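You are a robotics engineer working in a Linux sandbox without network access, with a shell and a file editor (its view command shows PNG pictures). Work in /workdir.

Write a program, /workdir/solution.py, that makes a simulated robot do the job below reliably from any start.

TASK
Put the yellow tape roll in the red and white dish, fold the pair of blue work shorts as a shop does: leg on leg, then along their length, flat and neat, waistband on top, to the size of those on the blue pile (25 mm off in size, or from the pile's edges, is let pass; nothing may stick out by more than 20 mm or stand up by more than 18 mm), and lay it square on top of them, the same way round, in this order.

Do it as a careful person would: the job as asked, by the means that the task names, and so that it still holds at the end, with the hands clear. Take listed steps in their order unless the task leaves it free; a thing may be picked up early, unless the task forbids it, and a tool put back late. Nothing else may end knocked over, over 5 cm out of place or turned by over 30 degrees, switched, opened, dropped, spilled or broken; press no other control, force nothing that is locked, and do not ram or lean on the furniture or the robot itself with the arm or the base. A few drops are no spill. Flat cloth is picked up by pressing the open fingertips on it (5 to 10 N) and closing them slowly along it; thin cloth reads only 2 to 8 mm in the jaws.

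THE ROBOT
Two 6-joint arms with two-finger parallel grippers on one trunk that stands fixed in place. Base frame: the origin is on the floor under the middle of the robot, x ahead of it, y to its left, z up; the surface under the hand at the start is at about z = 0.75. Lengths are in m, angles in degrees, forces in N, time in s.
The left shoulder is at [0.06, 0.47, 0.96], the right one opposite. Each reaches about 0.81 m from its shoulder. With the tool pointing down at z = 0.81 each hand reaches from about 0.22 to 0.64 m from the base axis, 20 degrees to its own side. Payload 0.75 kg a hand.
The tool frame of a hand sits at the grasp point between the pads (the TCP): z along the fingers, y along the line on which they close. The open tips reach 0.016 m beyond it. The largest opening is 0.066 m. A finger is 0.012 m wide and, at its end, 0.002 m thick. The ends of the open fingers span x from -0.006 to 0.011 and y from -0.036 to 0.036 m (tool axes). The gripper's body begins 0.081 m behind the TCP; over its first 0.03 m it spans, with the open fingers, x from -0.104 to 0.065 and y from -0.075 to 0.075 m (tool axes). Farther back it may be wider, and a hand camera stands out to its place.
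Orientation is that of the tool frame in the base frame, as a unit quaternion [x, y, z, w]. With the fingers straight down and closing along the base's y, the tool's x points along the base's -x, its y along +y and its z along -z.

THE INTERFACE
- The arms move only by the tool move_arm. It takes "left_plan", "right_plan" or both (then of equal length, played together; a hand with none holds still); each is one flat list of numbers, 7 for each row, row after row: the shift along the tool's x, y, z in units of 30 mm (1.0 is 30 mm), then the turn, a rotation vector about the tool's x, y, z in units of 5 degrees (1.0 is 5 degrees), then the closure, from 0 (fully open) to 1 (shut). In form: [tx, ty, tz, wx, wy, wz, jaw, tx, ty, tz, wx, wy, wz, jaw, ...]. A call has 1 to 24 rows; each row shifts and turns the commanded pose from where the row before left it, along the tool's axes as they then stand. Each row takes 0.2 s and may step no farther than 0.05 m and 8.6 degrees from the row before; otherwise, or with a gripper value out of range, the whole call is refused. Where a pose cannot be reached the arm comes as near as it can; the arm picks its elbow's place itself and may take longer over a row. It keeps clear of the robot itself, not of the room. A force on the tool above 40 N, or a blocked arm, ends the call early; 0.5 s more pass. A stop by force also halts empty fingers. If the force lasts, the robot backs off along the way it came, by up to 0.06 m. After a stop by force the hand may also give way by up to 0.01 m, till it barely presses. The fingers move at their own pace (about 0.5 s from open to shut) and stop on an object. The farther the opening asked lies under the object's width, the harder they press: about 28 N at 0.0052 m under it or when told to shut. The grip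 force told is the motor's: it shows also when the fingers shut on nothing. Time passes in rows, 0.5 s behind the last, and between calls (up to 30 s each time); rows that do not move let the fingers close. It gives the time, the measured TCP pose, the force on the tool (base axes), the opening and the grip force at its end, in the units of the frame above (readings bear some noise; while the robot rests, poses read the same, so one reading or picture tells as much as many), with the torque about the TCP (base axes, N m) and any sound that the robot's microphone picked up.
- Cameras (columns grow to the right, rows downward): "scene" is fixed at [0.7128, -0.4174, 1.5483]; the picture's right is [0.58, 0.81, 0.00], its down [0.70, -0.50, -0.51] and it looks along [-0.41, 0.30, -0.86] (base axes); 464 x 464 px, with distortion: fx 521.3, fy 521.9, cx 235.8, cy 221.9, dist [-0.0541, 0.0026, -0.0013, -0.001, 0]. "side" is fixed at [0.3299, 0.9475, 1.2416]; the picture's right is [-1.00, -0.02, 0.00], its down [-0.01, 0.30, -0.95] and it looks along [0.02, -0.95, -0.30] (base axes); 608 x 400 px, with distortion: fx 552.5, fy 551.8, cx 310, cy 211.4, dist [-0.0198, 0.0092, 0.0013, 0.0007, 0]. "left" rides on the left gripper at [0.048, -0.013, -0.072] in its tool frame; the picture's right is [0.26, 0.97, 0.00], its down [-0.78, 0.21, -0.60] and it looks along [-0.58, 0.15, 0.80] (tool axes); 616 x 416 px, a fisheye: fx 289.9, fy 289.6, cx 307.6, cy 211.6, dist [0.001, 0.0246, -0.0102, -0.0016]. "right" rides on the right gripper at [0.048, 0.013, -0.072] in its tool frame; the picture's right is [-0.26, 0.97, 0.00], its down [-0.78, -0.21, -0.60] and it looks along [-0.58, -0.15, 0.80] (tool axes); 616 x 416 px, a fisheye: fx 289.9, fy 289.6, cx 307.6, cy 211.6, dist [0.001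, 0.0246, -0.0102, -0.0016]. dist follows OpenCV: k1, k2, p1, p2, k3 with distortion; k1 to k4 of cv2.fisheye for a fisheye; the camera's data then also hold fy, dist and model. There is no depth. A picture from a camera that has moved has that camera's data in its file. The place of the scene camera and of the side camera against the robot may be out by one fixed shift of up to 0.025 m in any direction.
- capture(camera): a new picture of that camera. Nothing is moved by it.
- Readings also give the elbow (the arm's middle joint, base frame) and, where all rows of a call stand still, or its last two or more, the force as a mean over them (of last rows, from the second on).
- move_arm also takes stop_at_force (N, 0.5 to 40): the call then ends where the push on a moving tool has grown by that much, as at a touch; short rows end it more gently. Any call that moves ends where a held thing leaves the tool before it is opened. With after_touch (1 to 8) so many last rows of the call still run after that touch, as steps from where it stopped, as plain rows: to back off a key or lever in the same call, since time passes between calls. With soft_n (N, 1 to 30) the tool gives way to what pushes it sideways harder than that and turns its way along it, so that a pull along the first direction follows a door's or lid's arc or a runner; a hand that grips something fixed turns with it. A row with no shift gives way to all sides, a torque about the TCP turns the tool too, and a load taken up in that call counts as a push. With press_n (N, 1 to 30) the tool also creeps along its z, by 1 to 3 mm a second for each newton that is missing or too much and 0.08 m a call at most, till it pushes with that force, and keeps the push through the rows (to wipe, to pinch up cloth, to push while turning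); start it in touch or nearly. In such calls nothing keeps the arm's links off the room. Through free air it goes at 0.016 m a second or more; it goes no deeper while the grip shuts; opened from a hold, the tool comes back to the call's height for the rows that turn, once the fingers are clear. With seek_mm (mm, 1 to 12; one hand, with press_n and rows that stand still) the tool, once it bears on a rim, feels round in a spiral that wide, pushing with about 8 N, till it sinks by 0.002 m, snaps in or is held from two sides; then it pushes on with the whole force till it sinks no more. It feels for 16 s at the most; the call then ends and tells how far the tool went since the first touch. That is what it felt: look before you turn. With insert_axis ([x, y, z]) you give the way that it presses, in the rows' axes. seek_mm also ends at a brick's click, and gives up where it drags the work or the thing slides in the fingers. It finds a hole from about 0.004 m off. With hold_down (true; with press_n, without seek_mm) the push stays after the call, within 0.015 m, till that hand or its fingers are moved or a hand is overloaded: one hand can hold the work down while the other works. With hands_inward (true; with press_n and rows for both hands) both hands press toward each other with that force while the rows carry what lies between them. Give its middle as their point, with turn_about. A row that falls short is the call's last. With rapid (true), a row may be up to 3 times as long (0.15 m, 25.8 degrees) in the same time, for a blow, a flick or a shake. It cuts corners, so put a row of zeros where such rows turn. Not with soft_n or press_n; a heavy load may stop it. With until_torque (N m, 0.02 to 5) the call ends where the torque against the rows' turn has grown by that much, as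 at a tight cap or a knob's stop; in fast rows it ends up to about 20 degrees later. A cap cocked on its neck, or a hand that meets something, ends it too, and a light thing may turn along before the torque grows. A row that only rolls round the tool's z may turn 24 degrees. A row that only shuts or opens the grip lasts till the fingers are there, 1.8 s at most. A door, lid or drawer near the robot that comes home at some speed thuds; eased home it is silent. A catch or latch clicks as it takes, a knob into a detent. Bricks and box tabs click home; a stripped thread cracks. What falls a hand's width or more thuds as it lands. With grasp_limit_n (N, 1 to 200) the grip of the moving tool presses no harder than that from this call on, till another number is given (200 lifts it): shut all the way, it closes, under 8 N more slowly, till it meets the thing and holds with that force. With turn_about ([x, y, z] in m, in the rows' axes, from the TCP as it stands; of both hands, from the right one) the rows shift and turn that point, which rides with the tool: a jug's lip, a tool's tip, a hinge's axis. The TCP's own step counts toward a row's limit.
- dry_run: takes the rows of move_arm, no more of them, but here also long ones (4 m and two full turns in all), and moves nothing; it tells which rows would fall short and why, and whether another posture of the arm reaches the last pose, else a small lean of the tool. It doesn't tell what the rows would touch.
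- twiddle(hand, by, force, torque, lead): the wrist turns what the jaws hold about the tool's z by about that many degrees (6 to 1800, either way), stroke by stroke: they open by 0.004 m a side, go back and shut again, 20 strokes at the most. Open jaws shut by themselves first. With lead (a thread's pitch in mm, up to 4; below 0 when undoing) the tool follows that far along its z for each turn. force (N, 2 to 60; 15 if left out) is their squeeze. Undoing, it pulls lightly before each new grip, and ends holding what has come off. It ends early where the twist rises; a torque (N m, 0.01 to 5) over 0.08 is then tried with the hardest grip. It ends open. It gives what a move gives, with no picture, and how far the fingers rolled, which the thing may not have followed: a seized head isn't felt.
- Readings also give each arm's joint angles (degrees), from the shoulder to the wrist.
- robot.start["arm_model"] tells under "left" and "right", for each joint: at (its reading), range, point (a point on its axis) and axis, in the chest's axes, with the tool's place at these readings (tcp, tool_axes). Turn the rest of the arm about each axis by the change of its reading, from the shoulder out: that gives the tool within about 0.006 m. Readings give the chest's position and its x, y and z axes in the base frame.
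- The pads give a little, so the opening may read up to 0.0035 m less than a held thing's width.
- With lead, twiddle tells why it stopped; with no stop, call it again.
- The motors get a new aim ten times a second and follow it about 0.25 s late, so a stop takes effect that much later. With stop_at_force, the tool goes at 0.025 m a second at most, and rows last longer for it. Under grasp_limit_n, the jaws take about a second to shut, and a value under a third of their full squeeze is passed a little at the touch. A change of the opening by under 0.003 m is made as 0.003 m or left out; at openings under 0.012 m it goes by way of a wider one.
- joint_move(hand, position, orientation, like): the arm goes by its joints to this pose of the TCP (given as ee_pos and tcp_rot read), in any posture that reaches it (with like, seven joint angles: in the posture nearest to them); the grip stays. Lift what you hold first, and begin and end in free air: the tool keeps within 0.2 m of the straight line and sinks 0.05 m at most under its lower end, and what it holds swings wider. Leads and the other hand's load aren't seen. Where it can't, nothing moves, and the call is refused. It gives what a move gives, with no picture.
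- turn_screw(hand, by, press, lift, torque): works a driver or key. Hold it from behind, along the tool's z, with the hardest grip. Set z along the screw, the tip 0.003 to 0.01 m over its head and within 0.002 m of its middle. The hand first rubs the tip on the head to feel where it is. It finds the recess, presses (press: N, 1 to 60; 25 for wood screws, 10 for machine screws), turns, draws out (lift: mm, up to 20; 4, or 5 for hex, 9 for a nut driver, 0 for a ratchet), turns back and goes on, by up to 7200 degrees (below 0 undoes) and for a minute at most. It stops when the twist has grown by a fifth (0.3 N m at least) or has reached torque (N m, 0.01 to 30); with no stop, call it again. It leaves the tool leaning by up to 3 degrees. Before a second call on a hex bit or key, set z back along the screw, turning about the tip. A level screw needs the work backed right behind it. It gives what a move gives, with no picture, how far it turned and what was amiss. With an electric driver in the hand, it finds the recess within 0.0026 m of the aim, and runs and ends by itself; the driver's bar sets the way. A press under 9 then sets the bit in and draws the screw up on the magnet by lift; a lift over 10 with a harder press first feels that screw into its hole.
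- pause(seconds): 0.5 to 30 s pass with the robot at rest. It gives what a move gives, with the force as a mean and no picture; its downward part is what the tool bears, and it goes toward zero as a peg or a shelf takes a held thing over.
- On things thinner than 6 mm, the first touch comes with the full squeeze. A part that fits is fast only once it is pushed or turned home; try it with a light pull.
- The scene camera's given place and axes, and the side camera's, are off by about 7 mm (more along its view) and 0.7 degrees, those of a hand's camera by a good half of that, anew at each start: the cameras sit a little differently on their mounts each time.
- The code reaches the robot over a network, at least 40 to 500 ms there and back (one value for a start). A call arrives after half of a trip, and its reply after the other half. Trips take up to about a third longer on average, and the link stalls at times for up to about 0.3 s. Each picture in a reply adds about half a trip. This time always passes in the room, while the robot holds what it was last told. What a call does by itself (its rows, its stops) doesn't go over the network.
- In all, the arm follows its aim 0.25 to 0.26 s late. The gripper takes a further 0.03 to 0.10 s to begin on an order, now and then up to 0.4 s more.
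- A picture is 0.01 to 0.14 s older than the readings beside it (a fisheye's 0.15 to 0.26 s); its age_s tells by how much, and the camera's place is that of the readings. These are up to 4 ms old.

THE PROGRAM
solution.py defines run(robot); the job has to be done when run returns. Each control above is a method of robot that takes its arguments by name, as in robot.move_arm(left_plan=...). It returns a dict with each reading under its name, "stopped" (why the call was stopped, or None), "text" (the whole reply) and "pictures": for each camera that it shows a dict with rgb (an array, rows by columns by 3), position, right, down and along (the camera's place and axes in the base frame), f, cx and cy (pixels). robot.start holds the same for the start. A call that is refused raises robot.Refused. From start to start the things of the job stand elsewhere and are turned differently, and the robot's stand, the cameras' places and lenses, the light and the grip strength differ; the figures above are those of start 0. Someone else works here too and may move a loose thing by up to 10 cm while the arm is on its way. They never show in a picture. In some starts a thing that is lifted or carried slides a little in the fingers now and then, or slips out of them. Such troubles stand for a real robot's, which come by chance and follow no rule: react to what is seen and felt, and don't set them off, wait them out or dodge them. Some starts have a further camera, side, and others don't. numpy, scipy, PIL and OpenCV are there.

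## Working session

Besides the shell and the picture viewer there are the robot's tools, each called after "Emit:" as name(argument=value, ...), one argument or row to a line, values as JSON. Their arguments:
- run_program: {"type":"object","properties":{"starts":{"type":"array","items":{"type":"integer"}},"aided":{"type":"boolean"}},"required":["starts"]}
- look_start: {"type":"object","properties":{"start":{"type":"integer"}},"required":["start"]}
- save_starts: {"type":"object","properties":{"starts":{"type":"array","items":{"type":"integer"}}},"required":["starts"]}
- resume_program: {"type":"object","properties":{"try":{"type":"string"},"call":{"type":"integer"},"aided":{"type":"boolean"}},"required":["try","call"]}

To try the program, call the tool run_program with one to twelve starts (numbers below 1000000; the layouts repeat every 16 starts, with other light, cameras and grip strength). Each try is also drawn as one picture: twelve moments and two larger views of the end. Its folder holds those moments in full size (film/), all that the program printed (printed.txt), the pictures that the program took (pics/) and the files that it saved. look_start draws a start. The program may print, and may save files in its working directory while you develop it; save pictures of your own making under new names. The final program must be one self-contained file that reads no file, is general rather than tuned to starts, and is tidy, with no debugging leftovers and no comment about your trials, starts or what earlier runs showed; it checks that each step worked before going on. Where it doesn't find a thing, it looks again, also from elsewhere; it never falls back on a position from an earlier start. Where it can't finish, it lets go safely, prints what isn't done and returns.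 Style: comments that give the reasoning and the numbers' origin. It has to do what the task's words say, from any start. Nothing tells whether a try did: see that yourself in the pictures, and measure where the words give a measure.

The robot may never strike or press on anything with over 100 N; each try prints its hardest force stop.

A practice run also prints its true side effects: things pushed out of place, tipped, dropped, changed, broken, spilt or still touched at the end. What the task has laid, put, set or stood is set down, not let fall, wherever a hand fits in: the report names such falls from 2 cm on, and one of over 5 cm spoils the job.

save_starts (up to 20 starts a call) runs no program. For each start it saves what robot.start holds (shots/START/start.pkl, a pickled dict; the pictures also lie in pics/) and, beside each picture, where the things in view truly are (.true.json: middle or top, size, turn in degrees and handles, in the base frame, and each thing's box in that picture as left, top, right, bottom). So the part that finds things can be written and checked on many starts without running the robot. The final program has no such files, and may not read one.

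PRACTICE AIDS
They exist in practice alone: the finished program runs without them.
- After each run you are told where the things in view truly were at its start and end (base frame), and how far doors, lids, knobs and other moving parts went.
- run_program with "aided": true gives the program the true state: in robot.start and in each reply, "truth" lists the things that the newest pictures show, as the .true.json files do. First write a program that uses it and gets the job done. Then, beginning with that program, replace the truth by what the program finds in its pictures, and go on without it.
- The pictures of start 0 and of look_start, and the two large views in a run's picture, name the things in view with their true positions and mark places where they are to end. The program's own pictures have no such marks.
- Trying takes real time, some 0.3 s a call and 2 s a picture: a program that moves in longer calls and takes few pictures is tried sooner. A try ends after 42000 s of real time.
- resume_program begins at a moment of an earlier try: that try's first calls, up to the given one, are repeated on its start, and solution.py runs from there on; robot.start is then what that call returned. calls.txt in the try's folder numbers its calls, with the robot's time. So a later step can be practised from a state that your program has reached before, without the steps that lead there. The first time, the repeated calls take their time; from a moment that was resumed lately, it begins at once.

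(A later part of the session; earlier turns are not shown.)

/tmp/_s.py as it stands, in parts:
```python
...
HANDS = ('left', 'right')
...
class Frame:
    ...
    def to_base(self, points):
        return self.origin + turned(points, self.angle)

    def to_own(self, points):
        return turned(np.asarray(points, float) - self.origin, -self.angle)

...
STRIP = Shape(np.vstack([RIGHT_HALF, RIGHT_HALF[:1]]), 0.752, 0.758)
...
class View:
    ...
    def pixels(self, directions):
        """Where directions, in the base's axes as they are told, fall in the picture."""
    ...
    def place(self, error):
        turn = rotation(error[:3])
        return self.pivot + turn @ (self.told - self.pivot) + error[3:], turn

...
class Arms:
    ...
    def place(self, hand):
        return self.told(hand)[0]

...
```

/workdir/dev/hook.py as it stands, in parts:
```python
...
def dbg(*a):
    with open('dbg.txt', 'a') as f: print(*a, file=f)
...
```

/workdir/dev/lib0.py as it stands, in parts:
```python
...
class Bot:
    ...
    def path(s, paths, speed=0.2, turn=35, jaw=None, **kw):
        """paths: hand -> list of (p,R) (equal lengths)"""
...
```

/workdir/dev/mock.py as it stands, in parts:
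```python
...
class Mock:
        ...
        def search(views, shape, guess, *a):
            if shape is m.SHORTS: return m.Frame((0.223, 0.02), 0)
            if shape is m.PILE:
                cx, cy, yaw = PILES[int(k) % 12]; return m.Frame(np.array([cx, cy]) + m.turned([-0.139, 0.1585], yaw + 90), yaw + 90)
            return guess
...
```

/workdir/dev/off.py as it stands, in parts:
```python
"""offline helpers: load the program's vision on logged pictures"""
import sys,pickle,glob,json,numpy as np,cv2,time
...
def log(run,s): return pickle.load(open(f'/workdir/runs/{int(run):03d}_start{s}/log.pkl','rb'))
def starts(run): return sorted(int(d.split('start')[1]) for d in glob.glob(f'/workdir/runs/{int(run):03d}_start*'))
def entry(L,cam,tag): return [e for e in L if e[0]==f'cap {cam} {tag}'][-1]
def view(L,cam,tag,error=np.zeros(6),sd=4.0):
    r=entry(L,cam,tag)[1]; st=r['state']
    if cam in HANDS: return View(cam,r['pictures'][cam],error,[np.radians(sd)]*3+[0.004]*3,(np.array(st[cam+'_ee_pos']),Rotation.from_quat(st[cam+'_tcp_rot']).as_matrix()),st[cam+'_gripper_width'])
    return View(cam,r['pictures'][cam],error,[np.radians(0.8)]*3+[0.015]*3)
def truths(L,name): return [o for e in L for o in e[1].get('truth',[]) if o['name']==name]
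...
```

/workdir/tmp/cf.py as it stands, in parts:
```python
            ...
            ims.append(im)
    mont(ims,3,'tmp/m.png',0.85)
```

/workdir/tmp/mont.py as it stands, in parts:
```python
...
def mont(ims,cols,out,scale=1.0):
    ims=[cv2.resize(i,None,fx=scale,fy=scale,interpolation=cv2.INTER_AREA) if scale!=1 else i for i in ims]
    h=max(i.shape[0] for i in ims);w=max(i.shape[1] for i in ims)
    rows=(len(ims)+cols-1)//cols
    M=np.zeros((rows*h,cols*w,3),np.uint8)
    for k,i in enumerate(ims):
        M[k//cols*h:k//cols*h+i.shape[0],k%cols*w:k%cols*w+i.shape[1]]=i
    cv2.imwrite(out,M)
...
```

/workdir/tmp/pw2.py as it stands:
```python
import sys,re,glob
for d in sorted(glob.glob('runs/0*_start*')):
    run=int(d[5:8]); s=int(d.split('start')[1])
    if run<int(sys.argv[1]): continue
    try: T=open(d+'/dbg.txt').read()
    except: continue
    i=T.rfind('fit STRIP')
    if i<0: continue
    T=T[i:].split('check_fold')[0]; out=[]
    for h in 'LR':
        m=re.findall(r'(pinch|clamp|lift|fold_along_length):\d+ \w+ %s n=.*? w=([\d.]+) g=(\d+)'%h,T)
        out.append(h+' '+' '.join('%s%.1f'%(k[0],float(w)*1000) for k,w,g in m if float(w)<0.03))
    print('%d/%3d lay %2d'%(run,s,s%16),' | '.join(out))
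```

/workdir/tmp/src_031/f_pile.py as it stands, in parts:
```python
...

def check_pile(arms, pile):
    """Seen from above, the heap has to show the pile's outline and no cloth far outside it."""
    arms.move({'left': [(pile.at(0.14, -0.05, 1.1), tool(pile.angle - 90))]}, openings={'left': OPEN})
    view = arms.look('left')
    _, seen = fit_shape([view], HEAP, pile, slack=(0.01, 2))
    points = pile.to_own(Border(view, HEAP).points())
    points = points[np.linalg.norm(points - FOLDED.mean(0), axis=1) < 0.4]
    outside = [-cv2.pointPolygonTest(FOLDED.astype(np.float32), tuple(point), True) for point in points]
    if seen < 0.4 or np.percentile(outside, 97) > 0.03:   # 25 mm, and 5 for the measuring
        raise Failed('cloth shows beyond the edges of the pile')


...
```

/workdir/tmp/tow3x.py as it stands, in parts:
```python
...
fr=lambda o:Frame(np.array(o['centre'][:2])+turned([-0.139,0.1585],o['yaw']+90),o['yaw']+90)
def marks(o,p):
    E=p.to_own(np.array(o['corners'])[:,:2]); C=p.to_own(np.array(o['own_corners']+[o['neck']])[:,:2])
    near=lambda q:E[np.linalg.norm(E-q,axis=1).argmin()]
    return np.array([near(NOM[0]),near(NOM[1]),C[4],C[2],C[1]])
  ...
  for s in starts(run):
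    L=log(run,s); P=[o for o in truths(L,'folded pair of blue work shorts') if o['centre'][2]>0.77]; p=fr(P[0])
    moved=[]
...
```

```bash
cd /workdir; cat tmp/mont.py; ls runs/031_start98/ runs/031_start98/pics | tail -32
```

```text
import sys,cv2,numpy as np
def mont(ims,cols,out,scale=1.0):
    ims=[cv2.resize(i,None,fx=scale,fy=scale,interpolation=cv2.INTER_AREA) if scale!=1 else i for i in ims]
    h=max(i.shape[0] for i in ims);w=max(i.shape[1] for i in ims)
    rows=(len(ims)+cols-1)//cols
    M=np.zeros((rows*h,cols*w,3),np.uint8)
    for k,i in enumerate(ims):
        M[k//cols*h:k//cols*h+i.shape[0],k%cols*w:k%cols*w+i.shape[1]]=i
    cv2.imwrite(out,M)
if __name__=='__main__':
    out=sys.argv[1];cols=int(sys.argv[2]);sc=float(sys.argv[3])
    mont([cv2.imread(f) for f in sys.argv[4:]],cols,out,sc)
099_left.json
099_left.png
100_right.json
100_right.png
101_scene.json
101_scene.png
118_right.json
118_right.png
119_scene.json
119_scene.png
120_left.json
120_left.png
124_left.json
124_left.png
129_right.json
129_right.png
135_right.json
135_right.png
141_right.json
141_right.png
146_right.json
146_right.png
152_right.json
152_right.png
157_right.json
157_right.png
163_right.json
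163_right.png
169_right.json
169_right.png
171_left.json
171_left.png
```

```bash
cd /workdir; cat > tmp/top.py <<'E'
# top-down views of the last left picture in the true pile frame, with truth marks
import sys; sys.path.insert(0,'dev'); sys.path.insert(0,'tmp')
from off import *
from mont import mont
from tow3x import fr
def top(run,s,tag='check_pile',cam='left',z=0.79):
    L=log(run,s); P=[o for o in truths(L,'folded pair of blue work shorts') if o['centre'][2]>0.77]; p=fr(P[-1])
    r=entry(L,cam,tag)[1]; v=view(L,cam,tag,np.r_[r['twist'][0],0,0,0]); 
    us=np.arange(0.34,-0.06,-0.001); vs=np.arange(0.05,-0.37,-0.001)
    U,V=np.meshgrid(us,vs,indexing='ij'); xy=p.to_base(np.stack([U,V],-1).reshape(-1,2)).reshape(*U.shape,2)
    c,t=v.place(v.error); px=v.pixels((np.dstack([xy,np.full(U.shape,z)])-c)@t).astype(np.float32)
    im=cv2.remap(np.asarray(r['pictures'][cam]['rgb'])[...,::-1].copy(),px[...,0],px[...,1],cv2.INTER_CUBIC)
    im=np.clip(255*(im/255.)**0.7*1.15,0,255).astype(np.uint8)
    to=lambda q:(int((0.05-q[1])*1000),int((0.34-q[0])*1000))
    cv2.rectangle(im,to((0,0)),to((0.278,-0.317)),(0,255,255),1)
    o=[o for o in truths(L,'pair of blue work shorts')][-1]
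    for q in o['corners']+o['own_corners']+[o['neck']]: cv2.circle(im,to(p.to_own(q[:2])),2,(0,0,255),-1)
    cv2.putText(im,'%d/%d'%(run,s),(3,14),0,0.5,(255,255,255),1)
    return im
if __name__=='__main__':
    mont([top(*map(int,a.split('/'))) for a in sys.argv[1:]],3,'tmp/m.png')
E
python3 tmp/top.py 31/98 30/109 29/90 30/111 31/116 31/112
```

```text
Traceback (most recent call last):
  File "/workdir/tmp/top.py", line 21, in <module>
    mont([top(*map(int,a.split('/'))) for a in sys.argv[1:]],3,'tmp/m.png')
          ~~~^^^^^^^^^^^^^^^^^^^^^^^^
  File "/workdir/tmp/top.py", line 8, in top
    r=entry(L,cam,tag)[1]; v=view(L,cam,tag,np.r_[r['twist'][0],0,0,0]);
      ~~~~~^^^^^^^^^^^
  File "/workdir/dev/off.py", line 7, in entry
    def entry(L,cam,tag): return [e for e in L if e[0]==f'cap {cam} {tag}'][-1]
                                 ~~~~~~~~~~~~~~~~~~~~~~~~~~~~~~~~~~~~~~~~~~^^^^
IndexError: list index out of range
```

View /workdir/tmp/m.png

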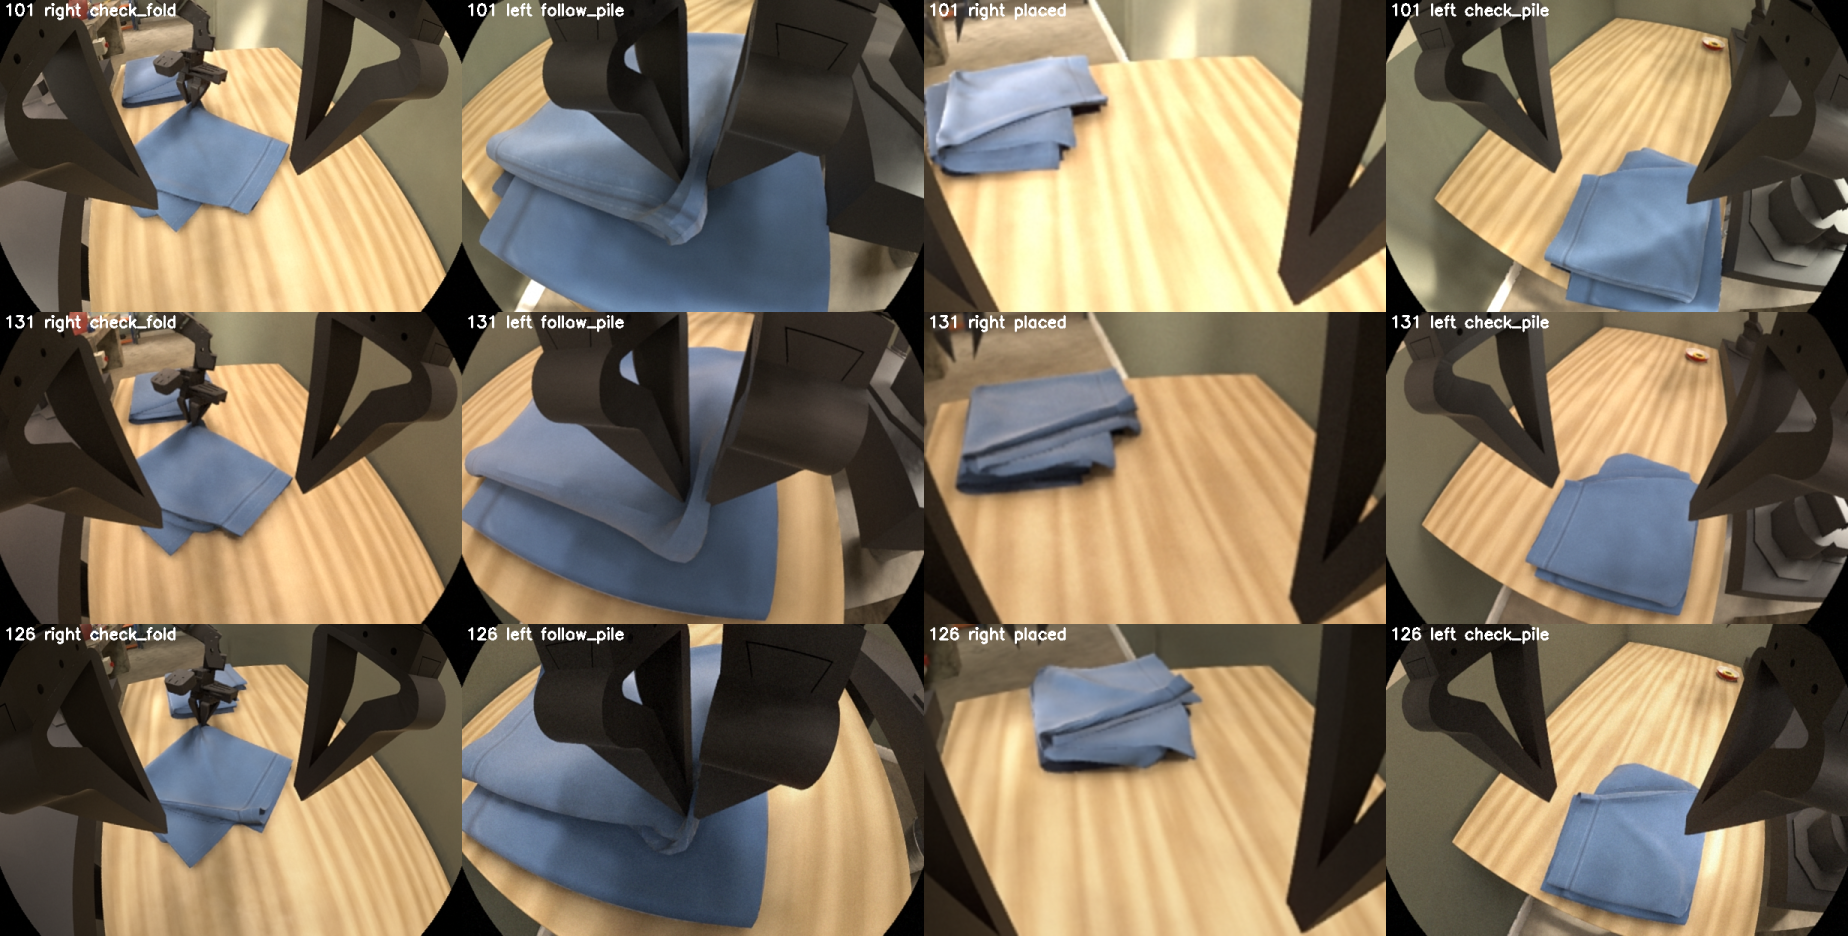

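```bash
cd /workdir; python3 - <<'E'
import sys; sys.path.insert(0,'dev')
from off import *
for run,s in ((29,90),(30,109),(31,98)):
    print([e[0] for e in log(run,s) if e[0].startswith('cap left')][-4:])
E
sed -i "s/    r=entry(L,cam,tag)\[1\]; v=/    tag=[e[0] for e in L if e[0].startswith('cap '+cam+' '+tag)][-1].split(' ',2)[2]; r=entry(L,cam,tag)[1]; v=/" tmp/top.py; python3 tmp/top.py 31/98 30/109 29/90 30/111 31/116 31/112
```

```text
['cap left find_strip:991', 'cap left folded', 'cap left follow_pile:1123', 'cap left check_pile:1162']
['cap left find_strip:991', 'cap left folded', 'cap left follow_pile:1126', 'cap left check_pile:1165']
['cap left find_strip:993', 'cap left folded', 'cap left follow_pile:1132', 'cap left check_pile:1171']
```

View /workdir/tmp/m.png

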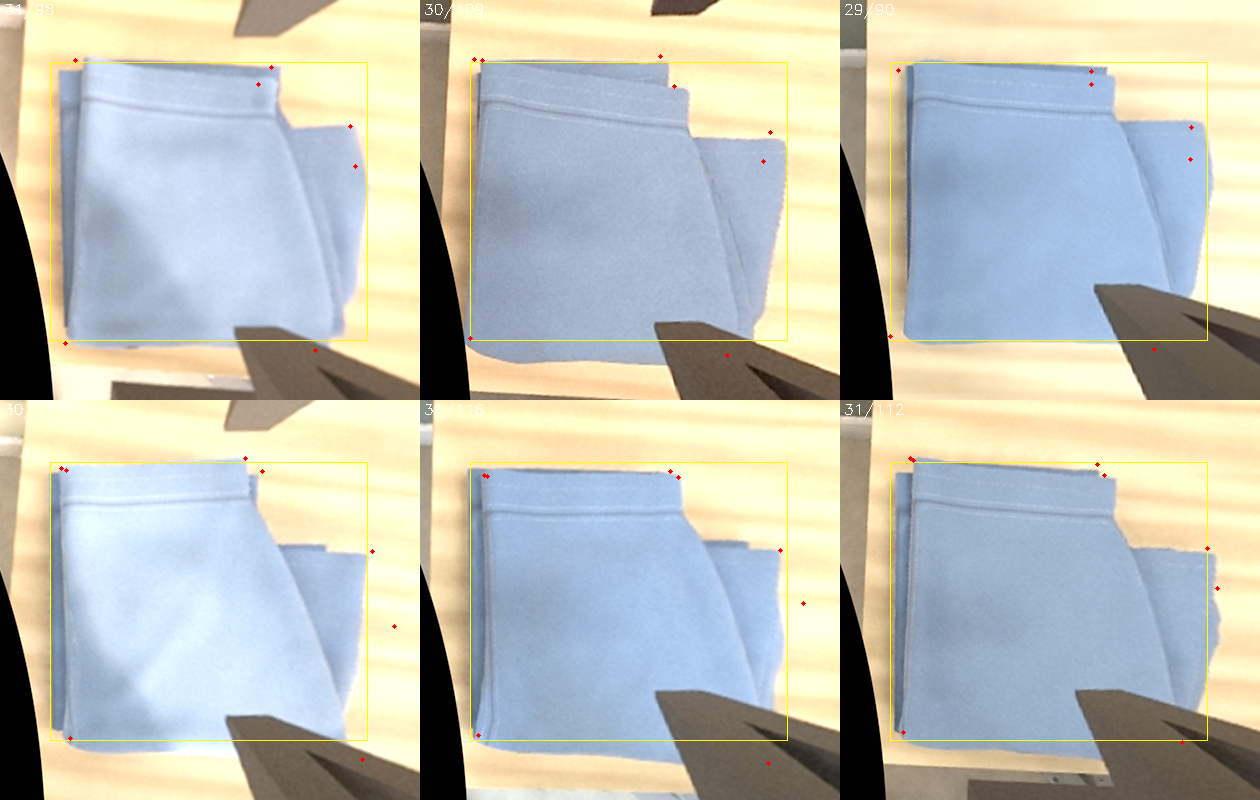

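```bash
cd /workdir; python3 tmp/pw2.py 21 | awk '{print}' | grep -E "L p[0-5]\.|R p[0-5]\.|lay 14|f[0-4]\." | cut -c1-150; python3 tmp/pw2.py 21 | wc -l; sed -n '/fit STRIP/,/check_fold/p' runs/031_start126/dbg.txt | cut -c1-170
```

```text
21/ 62 lay 14 L p2.9 p3.1 l3.1 p8.3 p7.8 l7.3 f7.3 f6.5 f6.0 | R p6.2 p6.2 l6.2 f6.0 f5.5 f5.2
27/ 69 lay  5 L p8.0 p8.0 l7.6 f7.6 f6.9 f6.4 | R p7.6 p7.6 l6.7 f6.4 f4.1 f4.1
27/ 78 lay 14 L p6.4 p6.4 l4.8 p6.4 p6.4 l4.8 p3.6 p3.6 l3.6 f3.6 f3.6 f3.6 | R p4.0 p4.0 l2.0 p5.2 p5.2 l2.0 p7.2 p7.2 l6.8 f6.8 f4.8 f4.8
29/ 94 lay 14 L p2.3 c2.3 l2.3 p5.8 c5.8 l5.5 p9.9 c9.9 l8.1 f7.8 f6.4 f6.1 | R p6.1 c6.1 l6.1 f6.1 f5.5 f5.5
30/109 lay 13 L p8.2 c8.2 l8.2 f8.2 f7.0 f6.2 | R p3.5 c3.5 l3.1 p12.5 c12.5 l7.4 f7.4 f6.2 f6.2
30/110 lay 14 L p11.8 c11.8 l11.2 f9.6 f4.2 f4.2 | R p6.4 c6.4 l6.1 f6.1 f5.1 f5.1
31/126 lay 14 L p2.3 c2.3 l2.3 p10.3 c10.3 l9.5 f9.5 f2.3 f2.3 | R p7.2 c7.2 l6.8 f6.8 f6.1 f6.1
31/127 lay 15 L p3.5 c3.5 l3.5 p7.4 c7.4 l7.4 f7.4 f7.0 f6.2 | R p10.1 c10.1 l9.0 f9.0 f8.2 f8.2
59
    fit STRIP guess [ 0.133 -0.074] 51.9 -> [ 0.135 -0.086] 52.7 seen 1.38 left w=[-0.6  2.8  1.7] dp=[-0.  5.  3.] right w=[ 5.8  3.  -0.9] dp=[-1. -4. -1.] scene w=[ 0.
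 90 t=118.1(2273) approach:673 move L n=8 p=[0.294 0.056 0.788] d=[ 6 -3  1] F=[ 2 -2  4] w=0.0657 g=0  
 90 t=118.1(2273) approach:673 move R n=8 p=[ 0.458 -0.072  0.788] d=[-2  0  1] F=[-14 -12   2] w=0.0661 g=0  
 91 t=119.0(2295) touch:663 settle L n=1 p=[0.29  0.057 0.787] d=[ 2 -1  0] F=[ 4 -6 -2] w=0.0657 g=0  
 92 t=120.1(2335) touch:664 move L n=2 p=[0.288 0.058 0.775] d=[ 0 -1  4] F=[ 1 -3  9] w=0.0657 g=0  
 92 t=120.1(2335) touch:664 move R n=2 p=[ 0.459 -0.072  0.772] d=[-1  0  0] F=[-15 -14   3] w=0.0661 g=0  
 93 t=121.5(2412) touch:667 grip L n=4 p=[0.288 0.058 0.775] d=[ 0 -1  4] F=[ 0  2 13] w=0.0654 g=0 press_n=8 
 93 t=121.5(2412) touch:667 grip R n=4 p=[ 0.461 -0.069  0.766] d=[ 2  3 -5] F=[-2 -2  7] w=0.0661 g=0 press_n=8 
 94 t=123.0(2489) touch:667 grip L n=4 p=[0.288 0.058 0.775] d=[ 0 -1  0] F=[ 0  1 13] w=0.0654 g=0 press_n=8 
 94 t=123.0(2489) touch:667 grip R n=4 p=[ 0.462 -0.068  0.766] d=[2 3 0] F=[ 2  1 12] w=0.0661 g=0 press_n=8 
 95 t=126.5(2689) pinch:680 shut L n=3 p=[0.287 0.055 0.774] d=[ 0 -3 -1] F=[-1 -2 11] w=0.0023 g=20 press_n=8 
 95 t=126.5(2689) pinch:680 shut R n=3 p=[ 0.463 -0.065  0.765] d=[3 7 0] F=[ 7  5 13] w=0.0072 g=15 press_n=8 
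 96 t=127.4(2743) clamp:659 shut L n=1 p=[0.287 0.055 0.774] d=[ 0 -3  0] F=[-1 -1 11] w=0.0023 g=20 grasp_limit_n=16.56 
 96 t=127.4(2743) clamp:659 shut R n=1 p=[ 0.462 -0.065  0.765] d=[3 7 0] F=[ 6  5 12] w=0.0072 g=16 grasp_limit_n=16.56 
 97 t=128.9(2828) lift:684 move L n=3 p=[0.287 0.057 0.801] d=[ 0  2 -3] F=[ 0  2 -7] w=0.0023 g=20  
 97 t=128.9(2828) lift:684 move R n=3 p=[ 0.464 -0.061  0.792] d=[ 2  4 -3] F=[-3 -3 -6] w=0.0068 g=17  
 98 t=129.8(2869) touch:663 settle L n=1 p=[0.288 0.053 0.797] d=[ 0 -6  9] F=[ 1 -2  4] w=0.0023 g=20  
 99 t=130.6(2907) touch:663 settle L n=1 p=[0.286 0.057 0.787] d=[-1 -2  0] F=[ 2 -3  4] w=0.0023 g=20  
100 t=131.5(2945) touch:664 move L n=1 p=[0.287 0.057 0.774] d=[ 0 -2  3] F=[-1 -2  9] w=0.0023 g=20  
101 t=133.0(3013) touch:667 grip L n=4 p=[0.288 0.056 0.773] d=[ 0 -2  2] F=[-2  1 14] w=0.0023 g=20 press_n=8 
102 t=134.5(3090) pinch_fold:1047 grip L n=3 p=[0.294 0.059 0.775] d=[7 1 1] F=[ 2  6 12] w=0.0646 g=0 press_n=8 
103 t=136.0(3157) approach:673 move L n=4 p=[0.291 0.055 0.797] d=[ 3 -4 10] F=[ 2 -4  4] w=0.0661 g=0  
104 t=136.9(3196) touch:663 settle L n=1 p=[0.289 0.058 0.787] d=[1 0 0] F=[ 2 -2  4] w=0.0661 g=0  
105 t=137.8(3232) touch:664 move L n=1 p=[0.289 0.058 0.775] d=[ 1 -1  4] F=[ 1 -1  9] w=0.0657 g=0  
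106 t=139.3(3281) touch:667 grip L n=4 p=[0.289 0.057 0.775] d=[ 1 -1  4] F=[-1  4 14] w=0.0654 g=0 press_n=10 
107 t=142.0(3422) pinch:680 shut L n=3 p=[0.287 0.055 0.774] d=[ 0 -3 -1] F=[-3  3 13] w=0.0103 g=15 press_n=10 
108 t=142.8(3467) clamp:659 shut L n=1 p=[0.287 0.055 0.774] d=[ 0 -4  0] F=[-2  1 14] w=0.0103 g=16 grasp_limit_n=16.56 
109 t=143.9(3517) lift:684 move L n=2 p=[0.288 0.056 0.801] d=[ 1  1 -3] F=[ 0  2 -6] w=0.0095 g=14  
110 t=145.5(3587) fold_along_length:1067 move L n=4 p=[0.314 0.081 0.918] d=[-1 -4 -2] F=[-1  1 -8] w=0.0095 g=14  
110 t=145.5(3587) fold_along_length:1067 move R n=4 p=[ 0.483 -0.041  0.916] d=[ 1  1 -4] F=[10  9 -3] w=0.0068 g=16  
111 t=150.2(3763) fold_along_length:1070 move L n=20 p=[0.608 0.078 1.037] d=[-3 -4 -3] F=[-21  10  -7] w=0.0023 g=19  
111 t=150.2(3763) fold_along_length:1070 move R n=20 p=[ 0.453 -0.061  1.045] d=[-2 -3  5] F=[-13 -15  -8] w=0.0061 g=15  
112 t=153.7(3910) fold_along_length:1072 move L n=14 p=[0.434 0.279 0.802] d=[ 4 -4  7] F=[11 -6 -4] w=0.0023 g=20  
112 t=153.7(3910) fold_along_length:1072 move R n=14 p=[0.281 0.144 0.801] d=[6 1 6] F=[1 0 3] w=0.0061 g=16  
113 t=154.8(3960) fold_along_length:1074 grip R n=1 p=[0.28  0.144 0.798] d=[ 2  1 -1] F=[ -4 -17   2] w=0.0331 g=0  
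114 t=156.7(4030) fold_along_length:1075 move R n=5 p=[0.291 0.122 0.925] d=[-3  1 -5] F=[-1 -6 -5] w=0.0331 g=0  
115 t=158.8(4107) check_fold:1054 move R n=7 p=[ 0.416 -0.099  1.048] d=[-4  1 -2] F=[-2 -2 -6] w=0.0657 g=0  
```

```bash
cd /workdir; cat > tmp/pz.py <<'E'
import sys,re,glob,numpy as np
rows=[]
for d in sorted(glob.glob('runs/0*_start*')):
    run=int(d[5:8]); s=int(d.split('start')[1])
    if run<21: continue
    try: T=open(d+'/dbg.txt').read()
    except: continue
    i=T.rfind('fit STRIP')
    if i<0: continue
    head=T[i:].split('\n')[0]; T=T[i:].split('check_fold')[0]
    out=[]
    for h,H in zip('LR',('left','right')):
        m=re.findall(r'(\w+):\d+ \w+ %s n=\d+ p=\[(.*?)\].*? F=\[(.*?)\] w=([\d.]+) g=(\d+)'%h,T)
        k=[i for i,x in enumerate(m) if x[0]=='pinch'][0]
        P=lambda i:np.array(m[i][1].split(),float)*1000
        tw=re.search(H+r' w=\[(.*?)\]',head).group(1).split()
        out.append('%s z%d>%d dxy%s Fz%s>%s w%4.1f end%4.1f tw%s'%(h,P(k-1)[2],P(k)[2],str((P(k)-P(k-1))[:2].astype(int).tolist()).replace(' ',''),m[k-1][2].split()[2],m[k][2].split()[2],float(m[k][3])*1000,min(float(x[3]) for x in m[-4:] if float(x[3])<0.03)*1000 if any(float(x[3])<0.03 for x in m[-4:]) else -1,','.join(tw[:2])))
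    rows.append((s%16,'%2d %d/%3d '%(s%16,run,s)+' | '.join(out)))
for _,r in sorted(rows): print(r)
E
python3 tmp/pz.py
```

```text
 0 21/ 64 L z772>773 dxy[1,0] Fz15>4 w21.6 end 7.6 tw-2.1,1.3 | R z774>773 dxy[1,2] Fz11>4 w20.7 end 6.0 tw-0.6,-0.2
 0 29/ 80 L z773>772 dxy[0,-2] Fz13>12 w 7.2 end 6.4 tw-2.4,1.8 | R z774>773 dxy[1,2] Fz12>11 w 8.0 end 6.4 tw-0.6,-1.1
 0 30/ 96 L z773>773 dxy[2,1] Fz13>12 w 9.7 end 6.5 tw-2.1,1.7 | R z774>773 dxy[3,4] Fz12>14 w10.4 end 5.8 tw-0.5,-0.3
 0 31/112 L z773>772 dxy[0,-2] Fz13>11 w 8.2 end 6.5 tw-2.3,1.6 | R z774>774 dxy[3,4] Fz10>12 w 8.6 end 5.3 tw-0.6,0.1
 1 21/ 65 L z771>772 dxy[0,-2] Fz11>2 w21.1 end 5.9 tw2.4,-1.9 | R z769>768 dxy[2,4] Fz11>2 w21.4 end 6.5 tw4.2,0.1
 1 29/ 97 L z771>771 dxy[-1,-4] Fz11>13 w 6.5 end 6.1 tw2.,-1.5 | R z769>768 dxy[1,2] Fz12>11 w 7.2 end 6.1 tw4.6,0.6
 1 31/113 L z771>771 dxy[1,-3] Fz11>10 w 6.7 end 6.0 tw2.5,-1.6 | R z769>769 dxy[0,2] Fz13>12 w10.0 end 6.3 tw4.4,0.6
 2 21/ 66 L z771>772 dxy[3,-1] Fz14>12 w 7.6 end 5.6 tw1.7,-3.1 | R z772>772 dxy[3,4] Fz11>12 w 8.6 end 6.4 tw-1.1,1.4
 2 29/ 82 L z771>770 dxy[1,-1] Fz12>11 w 7.7 end 6.3 tw0.9,-2.2 | R z772>772 dxy[0,3] Fz10>12 w10.6 end 6.5 tw-0.8,2.6
 2 31/ 98 L z771>770 dxy[0,-3] Fz13>12 w 7.0 end 5.9 tw1.,-2.5 | R z772>772 dxy[2,3] Fz12>11 w 7.4 end 5.9 tw-0.7,2.
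 3 27/ 67 L z775>776 dxy[-2,-2] Fz12>12 w11.5 end 6.1 tw3.3,-0.8 | R z782>782 dxy[-1,5] Fz11>10 w 8.0 end 6.2 tw-5.4,-3.5
 3 29/ 83 L z775>775 dxy[1,-1] Fz12>10 w10.0 end 5.6 tw3.5,-0.4 | R z782>782 dxy[1,1] Fz12>11 w10.4 end 5.6 tw-5.9,-3.4
 3 30/ 99 L z775>775 dxy[0,-2] Fz13>11 w10.1 end 9.2 tw3.1,-0.6 | R z782>782 dxy[0,4] Fz11>12 w 8.8 end 6.2 tw-5.7,-4.1
 3 30/115 L z775>775 dxy[1,-2] Fz12>4 w21.3 end 6.4 tw3.3,-0.3 | R z782>782 dxy[2,1] Fz11>4 w21.3 end 5.9 tw-5.3,-3.5
 3 31/131 L z775>776 dxy[0,-2] Fz11>10 w10.3 end 8.5 tw3.6,-0.4 | R z782>783 dxy[2,4] Fz12>12 w 7.6 end 6.0 tw-6.2,-3.3
 4 27/ 68 L z772>773 dxy[0,-3] Fz15>11 w 8.8 end 7.2 tw0.,1.4 | R z777>777 dxy[2,4] Fz11>12 w 9.6 end 6.2 tw-3.7,-1.2
 4 29/ 84 L z773>773 dxy[0,-1] Fz12>9 w 8.0 end 6.3 tw0.5,1.8 | R z777>776 dxy[0,4] Fz12>11 w 6.8 end 5.3 tw-4.3,-0.6
 4 30/100 L z772>772 dxy[1,-1] Fz13>13 w 8.8 end 7.2 tw0.1,1.3 | R z777>777 dxy[1,2] Fz14>13 w 7.2 end 6.4 tw-4.5,-0.2
 4 31/116 L z772>773 dxy[4,0] Fz12>6 w19.7 end 6.2 tw-0.2,1.9 | R z777>776 dxy[1,2] Fz12>4 w22.2 end 5.3 tw-4.1,-1.
 5 27/ 69 L z772>772 dxy[0,-1] Fz12>11 w 8.0 end 6.4 tw-2.,4.1 | R z776>776 dxy[0,4] Fz12>12 w 7.6 end 4.1 tw-3.3,-2.1
 5 30/ 85 L z773>772 dxy[-1,-2] Fz14>11 w 8.7 end 6.1 tw-2.7,4. | R z776>777 dxy[3,4] Fz12>12 w 9.1 end 5.7 tw-3.5,-2.
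 5 31/101 L z772>772 dxy[0,-2] Fz11>12 w12.8 end 9.6 tw-2.4,3.7 | R z777>776 dxy[3,2] Fz12>12 w10.4 end 6.4 tw-3.5,-2.4
 6 27/ 70 L z771>772 dxy[2,-2] Fz11>9 w 6.8 end 6.4 tw-3.6,0.1 | R z769>768 dxy[1,3] Fz12>12 w 8.0 end 6.4 tw4.4,1.5
 6 31/ 86 L z771>771 dxy[1,0] Fz13>12 w11.2 end 6.3 tw-3.6,0.2 | R z769>768 dxy[0,2] Fz10>14 w 8.6 end 6.9 tw5.4,2.1
 7 21/ 55 L z768>768 dxy[3,-1] Fz15>12 w 8.5 end 7.1 tw-6.4,1.3 | R z773>772 dxy[4,3] Fz11>10 w 7.6 end 6.7 tw0.,-1.6
 7 27/ 71 L z768>768 dxy[1,-2] Fz14>12 w 8.8 end 6.5 tw-5.6,1.8 | R z773>772 dxy[1,5] Fz11>10 w10.1 end 6.5 tw-1.1,-1.4
 7 29/ 87 L z768>768 dxy[1,-3] Fz13>10 w13.3 end 6.1 tw-6.1,1.6 | R z773>772 dxy[2,2] Fz11>11 w 7.8 end 6.5 tw-0.1,-1.7
 7 30/103 L z768>768 dxy[2,-1] Fz12>12 w 6.8 end 6.0 tw-6.4,2.1 | R z773>772 dxy[2,2] Fz11>12 w 7.7 end 6.5 tw-0.5,-0.7
 7 31/119 L z769>769 dxy[1,-1] Fz14>10 w 7.3 end 7.0 tw-6.5,1.8 | R z773>772 dxy[1,2] Fz12>10 w 7.8 end 6.2 tw-0.2,-1.
 8 21/ 56 L z774>775 dxy[0,-3] Fz14>12 w 6.7 end 6.1 tw4.4,-1.6 | R z771>771 dxy[1,4] Fz12>9 w 8.8 end 6.8 tw1.6,1.
 8 27/ 72 L z775>775 dxy[0,-2] Fz11>13 w 8.2 end 7.0 tw4.1,-1.8 | R z772>771 dxy[0,3] Fz12>12 w 8.2 end 7.0 tw1.9,0.9
 8 31/ 88 L z774>775 dxy[1,-1] Fz13>12 w 6.3 end 5.6 tw4.8,-1.1 | R z771>771 dxy[2,4] Fz13>11 w 8.9 end 6.6 tw1.6,0.6
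 9 21/ 73 L z771>772 dxy[2,0] Fz12>13 w 8.1 end 6.0 tw-2.1,-1.8 | R z774>773 dxy[1,5] Fz12>11 w 7.5 end 6.3 tw-1.3,-1.5
 9 31/ 89 L z772>771 dxy[2,0] Fz14>13 w 7.8 end 6.3 tw-1.5,-1.2 | R z774>773 dxy[0,2] Fz13>15 w 9.6 end 5.4 tw-1.1,-1.2
10 21/ 58 L z771>770 dxy[0,-3] Fz14>12 w10.9 end 9.4 tw-3.6,-2.3 | R z769>769 dxy[-2,2] Fz12>12 w 7.8 end 6.5 tw3.2,2.7
10 27/ 74 L z770>770 dxy[2,-1] Fz12>5 w22.1 end 6.4 tw-3.6,-2.1 | R z769>769 dxy[0,1] Fz11>4 w21.8 end 6.4 tw3.,3.3
10 29/ 90 L z771>770 dxy[0,-2] Fz13>11 w 7.7 end 6.7 tw-3.5,-1.6 | R z769>769 dxy[2,3] Fz11>11 w 8.6 end 5.8 tw2.5,2.7
11 21/ 59 L z773>773 dxy[1,0] Fz13>3 w21.8 end 6.7 tw0.3,0.1 | R z771>771 dxy[2,3] Fz13>3 w20.5 end 6.7 tw0.9,0.6
11 27/ 75 L z773>773 dxy[0,-2] Fz13>12 w10.7 end 6.5 tw0.2,-1.8 | R z771>770 dxy[2,2] Fz12>11 w 7.5 end 6.5 tw0.7,0.4
11 29/ 91 L z772>772 dxy[0,-3] Fz13>12 w 7.3 end 6.3 tw-0.1,-0.3 | R z771>771 dxy[1,2] Fz12>10 w 7.9 end 6.3 tw0.4,0.8
12 21/ 60 L z770>770 dxy[1,-2] Fz12>10 w 8.4 end 5.9 tw-0.8,0.9 | R z772>771 dxy[1,2] Fz12>10 w 7.7 end 6.3 tw0.2,-0.5
12 27/ 76 L z770>771 dxy[1,-1] Fz15>4 w20.6 end 6.1 tw-1.3,0.9 | R z772>771 dxy[0,2] Fz13>3 w21.5 end 7.0 tw1.,0.4
12 29/ 92 L z770>770 dxy[1,-3] Fz15>11 w 7.5 end 6.1 tw-1.,0.9 | R z772>771 dxy[2,3] Fz13>11 w 7.5 end 6.1 tw-0.3,-0.8
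12 30/108 L z770>771 dxy[1,-2] Fz16>12 w 8.9 end 7.3 tw-1.3,0.4 | R z772>772 dxy[1,1] Fz12>12 w10.1 end 6.7 tw0.2,0.3
12 30/124 L z770>770 dxy[0,-2] Fz15>12 w 6.7 end 5.9 tw-0.9,0.6 | R z772>771 dxy[1,3] Fz12>11 w 7.8 end 6.3 tw-0.1,0.2
13 21/ 61 L z771>771 dxy[1,-3] Fz11>11 w 6.6 end 6.0 tw-1.2,-0.6 | R z769>770 dxy[1,3] Fz11>10 w 7.5 end 6.3 tw4.,0.8
13 27/ 77 L z771>771 dxy[0,-3] Fz11>10 w 6.5 end 6.1 tw-0.7,-0.2 | R z769>769 dxy[2,3] Fz11>11 w 8.2 end 6.1 tw3.7,0.6
13 29/ 93 L z771>771 dxy[2,-1] Fz12>12 w 7.1 end 6.2 tw-0.6,-0.3 | R z769>770 dxy[1,1] Fz12>11 w 9.0 end 6.5 tw3.6,0.5
13 30/109 L z771>771 dxy[2,-2] Fz12>13 w 8.2 end 6.2 tw-0.8,-0.8 | R z769>769 dxy[0,2] Fz12>9 w 3.5 end 6.2 tw3.9,1.
14 21/ 62 L z775>775 dxy[2,-1] Fz12>14 w 2.9 end 6.0 tw-0.8,3.4 | R z765>765 dxy[1,2] Fz12>11 w 6.2 end 5.2 tw6.2,2.1
14 27/ 78 L z775>774 dxy[-1,-3] Fz13>12 w 6.4 end 3.6 tw-1.,3.1 | R z766>765 dxy[0,1] Fz11>11 w 4.0 end 4.8 tw5.9,3.5
14 29/ 94 L z776>774 dxy[-1,-1] Fz13>13 w 2.3 end 6.1 tw-1.,3.7 | R z765>766 dxy[2,4] Fz11>10 w 6.1 end 5.5 tw5.8,2.9
14 30/110 L z775>774 dxy[-1,-2] Fz14>10 w11.8 end 4.2 tw-0.8,3.6 | R z765>765 dxy[1,3] Fz12>10 w 6.4 end 5.1 tw5.6,2.6
14 31/126 L z775>774 dxy[-1,-3] Fz13>11 w 2.3 end 2.3 tw-0.6,2.8 | R z766>765 dxy[1,3] Fz12>13 w 7.2 end 6.1 tw5.8,3.
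15 21/ 63 L z773>772 dxy[1,-1] Fz14>12 w11.2 end 9.1 tw1.8,1.2 | R z776>776 dxy[2,3] Fz10>10 w 7.3 end 6.0 tw-2.3,-3.4
15 29/ 79 L z773>773 dxy[0,-1] Fz14>12 w11.6 end 7.2 tw1.4,0.3 | R z777>777 dxy[1,5] Fz11>10 w 8.7 end 6.4 tw-2.5,-3.1
15 30/ 95 L z773>773 dxy[3,-5] Fz12>13 w 7.8 end 6.2 tw1.6,0.2 | R z777>777 dxy[2,3] Fz11>13 w 8.7 end 6.2 tw-2.6,-3.7
15 30/111 L z772>772 dxy[2,-3] Fz13>13 w11.2 end 6.0 tw1.6,0.5 | R z776>776 dxy[3,3] Fz11>11 w 8.3 end 6.5 tw-1.7,-3.2
15 31/127 L z773>773 dxy[2,0] Fz14>13 w 3.5 end 6.2 tw1.8,0.7 | R z776>777 dxy[3,4] Fz11>11 w10.1 end 8.2 tw-2.7,-2.9
```

```bash
cd /workdir; cat > tmp/tq.py <<'E'
import sys,re,glob; sys.path.insert(0,'dev')
from off import *
rows=[]
for run in (27,29,30,31):
  for s in starts(run):
    L=log(run,s); i=max([k for k,e in enumerate(L) if 'find_strip' in e[0]] or [0])
    if not i: continue
    M=[e for e in L[i:] if e[0].startswith('move')]
    k=[j for j,e in enumerate(M) if 'pinch:' in e[0]][0]
    out=[]
    for h in HANDS:
        ax=Rotation.from_quat(M[k-1][1][h+'_tcp_rot']).as_matrix()
        T=lambda j:np.array(M[j][1][h+'_torque'])@ax
        out.append('%s hover %5.2f press %5.2f shut %5.2f w %4.1f'%(h[0],T(0)[0],T(k-1)[0],T(k)[0],M[k][1][h+'_gripper_width']*1000))
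    rows.append((s%16,'%2d %d/%3d '%(s%16,run,s)+' | '.join(out)))
for _,r in sorted(rows): print(r)
E
python3 tmp/tq.py
```

```text
 0 29/ 80 l hover -0.10 press  0.05 shut -0.12 w  7.2 | r hover -0.29 press -0.65 shut  0.15 w  8.0
 0 30/ 96 l hover -0.12 press -0.12 shut -0.12 w  9.7 | r hover -0.29 press -0.70 shut -0.35 w 10.4
 0 31/112 l hover -0.17 press  0.08 shut -0.08 w  8.2 | r hover -0.29 press -0.62 shut -0.17 w  8.6
 1 29/ 97 l hover -0.07 press -0.14 shut -0.23 w  6.5 | r hover -0.21 press -0.49 shut -0.21 w  7.2
 1 31/113 l hover -0.08 press -0.19 shut -0.00 w  6.7 | r hover -0.28 press -0.66 shut  0.28 w 10.0
 2 29/ 82 l hover -0.06 press -0.47 shut -0.21 w  7.7 | r hover -0.20 press -0.10 shut -0.13 w 10.6
 2 31/ 98 l hover -0.04 press -0.40 shut -0.09 w  7.0 | r hover -0.21 press -0.65 shut  0.13 w  7.4
 3 27/ 67 l hover -0.07 press  0.20 shut -0.27 w 11.5 | r hover -0.22 press -0.44 shut  0.16 w  8.0
 3 29/ 83 l hover -0.10 press  0.22 shut  0.08 w 10.0 | r hover -0.21 press -0.28 shut -0.33 w 10.4
 3 30/ 99 l hover -0.11 press  0.23 shut -0.14 w 10.1 | r hover -0.22 press -0.38 shut -0.04 w  8.8
 3 30/115 l hover -0.08 press  0.11 shut  0.17 w 21.3 | r hover -0.19 press -0.37 shut  0.16 w 21.3
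 3 31/131 l hover -0.10 press  0.19 shut  0.12 w 10.3 | r hover -0.19 press -0.40 shut -0.25 w  7.6
 4 27/ 68 l hover -0.08 press  0.18 shut -0.00 w  8.8 | r hover -0.30 press -0.42 shut  0.05 w  9.6
 4 29/ 84 l hover -0.09 press  0.16 shut -0.10 w  8.0 | r hover -0.28 press -0.70 shut -0.21 w  6.8
 4 30/100 l hover -0.07 press  0.14 shut -0.21 w  8.8 | r hover -0.29 press -0.76 shut  0.27 w  7.2
 4 31/116 l hover -0.06 press -0.29 shut -0.23 w 19.7 | r hover -0.29 press -0.66 shut  0.13 w 22.2
 5 27/ 69 l hover -0.10 press  0.01 shut  0.21 w  8.0 | r hover -0.27 press -0.64 shut -0.25 w  7.6
 5 30/ 85 l hover -0.11 press  0.15 shut  0.16 w  8.7 | r hover -0.29 press -0.65 shut  0.19 w  9.1
 5 31/101 l hover -0.08 press  0.12 shut  0.14 w 12.8 | r hover -0.31 press -0.53 shut -0.10 w 10.4
 6 27/ 70 l hover -0.06 press -0.24 shut -0.03 w  6.8 | r hover -0.31 press -0.66 shut -0.34 w  8.0
 6 31/ 86 l hover -0.10 press -0.20 shut  0.16 w 11.2 | r hover -0.29 press -0.65 shut -0.36 w  8.6
 7 27/ 71 l hover -0.09 press -0.13 shut  0.04 w  8.8 | r hover -0.27 press -0.63 shut  0.25 w 10.1
 7 29/ 87 l hover -0.08 press -0.33 shut -0.10 w 13.3 | r hover -0.27 press -0.68 shut -0.40 w  7.8
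 7 30/103 l hover -0.06 press  0.20 shut  0.30 w  6.8 | r hover -0.34 press -0.56 shut -0.39 w  7.7
 7 31/119 l hover -0.11 press -0.43 shut -0.08 w  7.3 | r hover -0.27 press -0.10 shut  0.30 w  7.8
 8 27/ 72 l hover -0.10 press -0.05 shut -0.09 w  8.2 | r hover -0.21 press -0.58 shut  0.16 w  8.2
 8 31/ 88 l hover -0.08 press -0.30 shut -0.04 w  6.3 | r hover -0.22 press -0.64 shut  0.19 w  8.9
 9 31/ 89 l hover -0.08 press -0.45 shut -0.15 w  7.8 | r hover -0.11 press -0.67 shut -0.20 w  9.6
10 27/ 74 l hover -0.07 press -0.26 shut -0.11 w 22.1 | r hover -0.23 press -0.27 shut  0.04 w 21.8
10 29/ 90 l hover -0.06 press -0.35 shut -0.16 w  7.7 | r hover -0.23 press -0.48 shut  0.08 w  8.6
11 27/ 75 l hover -0.06 press -0.39 shut -0.20 w 10.7 | r hover -0.23 press -0.69 shut -0.27 w  7.5
11 29/ 91 l hover -0.11 press -0.29 shut -0.10 w  7.3 | r hover -0.23 press -0.64 shut -0.26 w  7.9
12 27/ 76 l hover -0.10 press  0.01 shut  0.07 w 20.6 | r hover -0.25 press -0.66 shut  0.02 w 21.5
12 29/ 92 l hover -0.09 press -0.16 shut  0.14 w  7.5 | r hover -0.18 press -0.62 shut  0.01 w  7.5
12 30/108 l hover -0.11 press -0.13 shut -0.08 w  8.9 | r hover -0.25 press -0.19 shut -0.21 w 10.1
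12 30/124 l hover -0.05 press -0.32 shut  0.13 w  6.7 | r hover -0.24 press -0.17 shut -0.02 w  7.8
13 27/ 77 l hover -0.11 press  0.05 shut -0.17 w  6.5 | r hover -0.22 press -0.51 shut  0.06 w  8.2
13 29/ 93 l hover -0.15 press -0.35 shut -0.26 w  7.1 | r hover -0.11 press -0.35 shut -0.23 w  9.0
13 30/109 l hover -0.10 press -0.14 shut  0.07 w  8.2 | r hover -0.27 press -0.34 shut  0.29 w  3.5
14 27/ 78 l hover -0.14 press  0.23 shut  0.20 w  6.4 | r hover -0.26 press -0.68 shut  0.01 w  4.0
14 29/ 94 l hover -0.12 press  0.33 shut -0.13 w  2.3 | r hover -0.24 press -0.58 shut  0.03 w  6.1
14 30/110 l hover -0.09 press  0.18 shut  0.20 w 11.8 | r hover -0.26 press -0.64 shut -0.16 w  6.4
14 31/126 l hover -0.11 press  0.19 shut -0.22 w  2.3 | r hover -0.26 press -0.72 shut -0.35 w  7.2
15 29/ 79 l hover -0.14 press  0.13 shut  0.02 w 11.6 | r hover -0.30 press -0.64 shut  0.03 w  8.7
15 30/ 95 l hover -0.08 press  0.05 shut -0.16 w  7.8 | r hover -0.26 press -0.12 shut -0.03 w  8.7
15 30/111 l hover -0.09 press -0.29 shut -0.29 w 11.2 | r hover -0.23 press -0.58 shut -0.34 w  8.3
15 31/127 l hover -0.11 press  0.09 shut -0.12 w  3.5 | r hover -0.29 press -0.66 shut  0.04 w 10.1
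```

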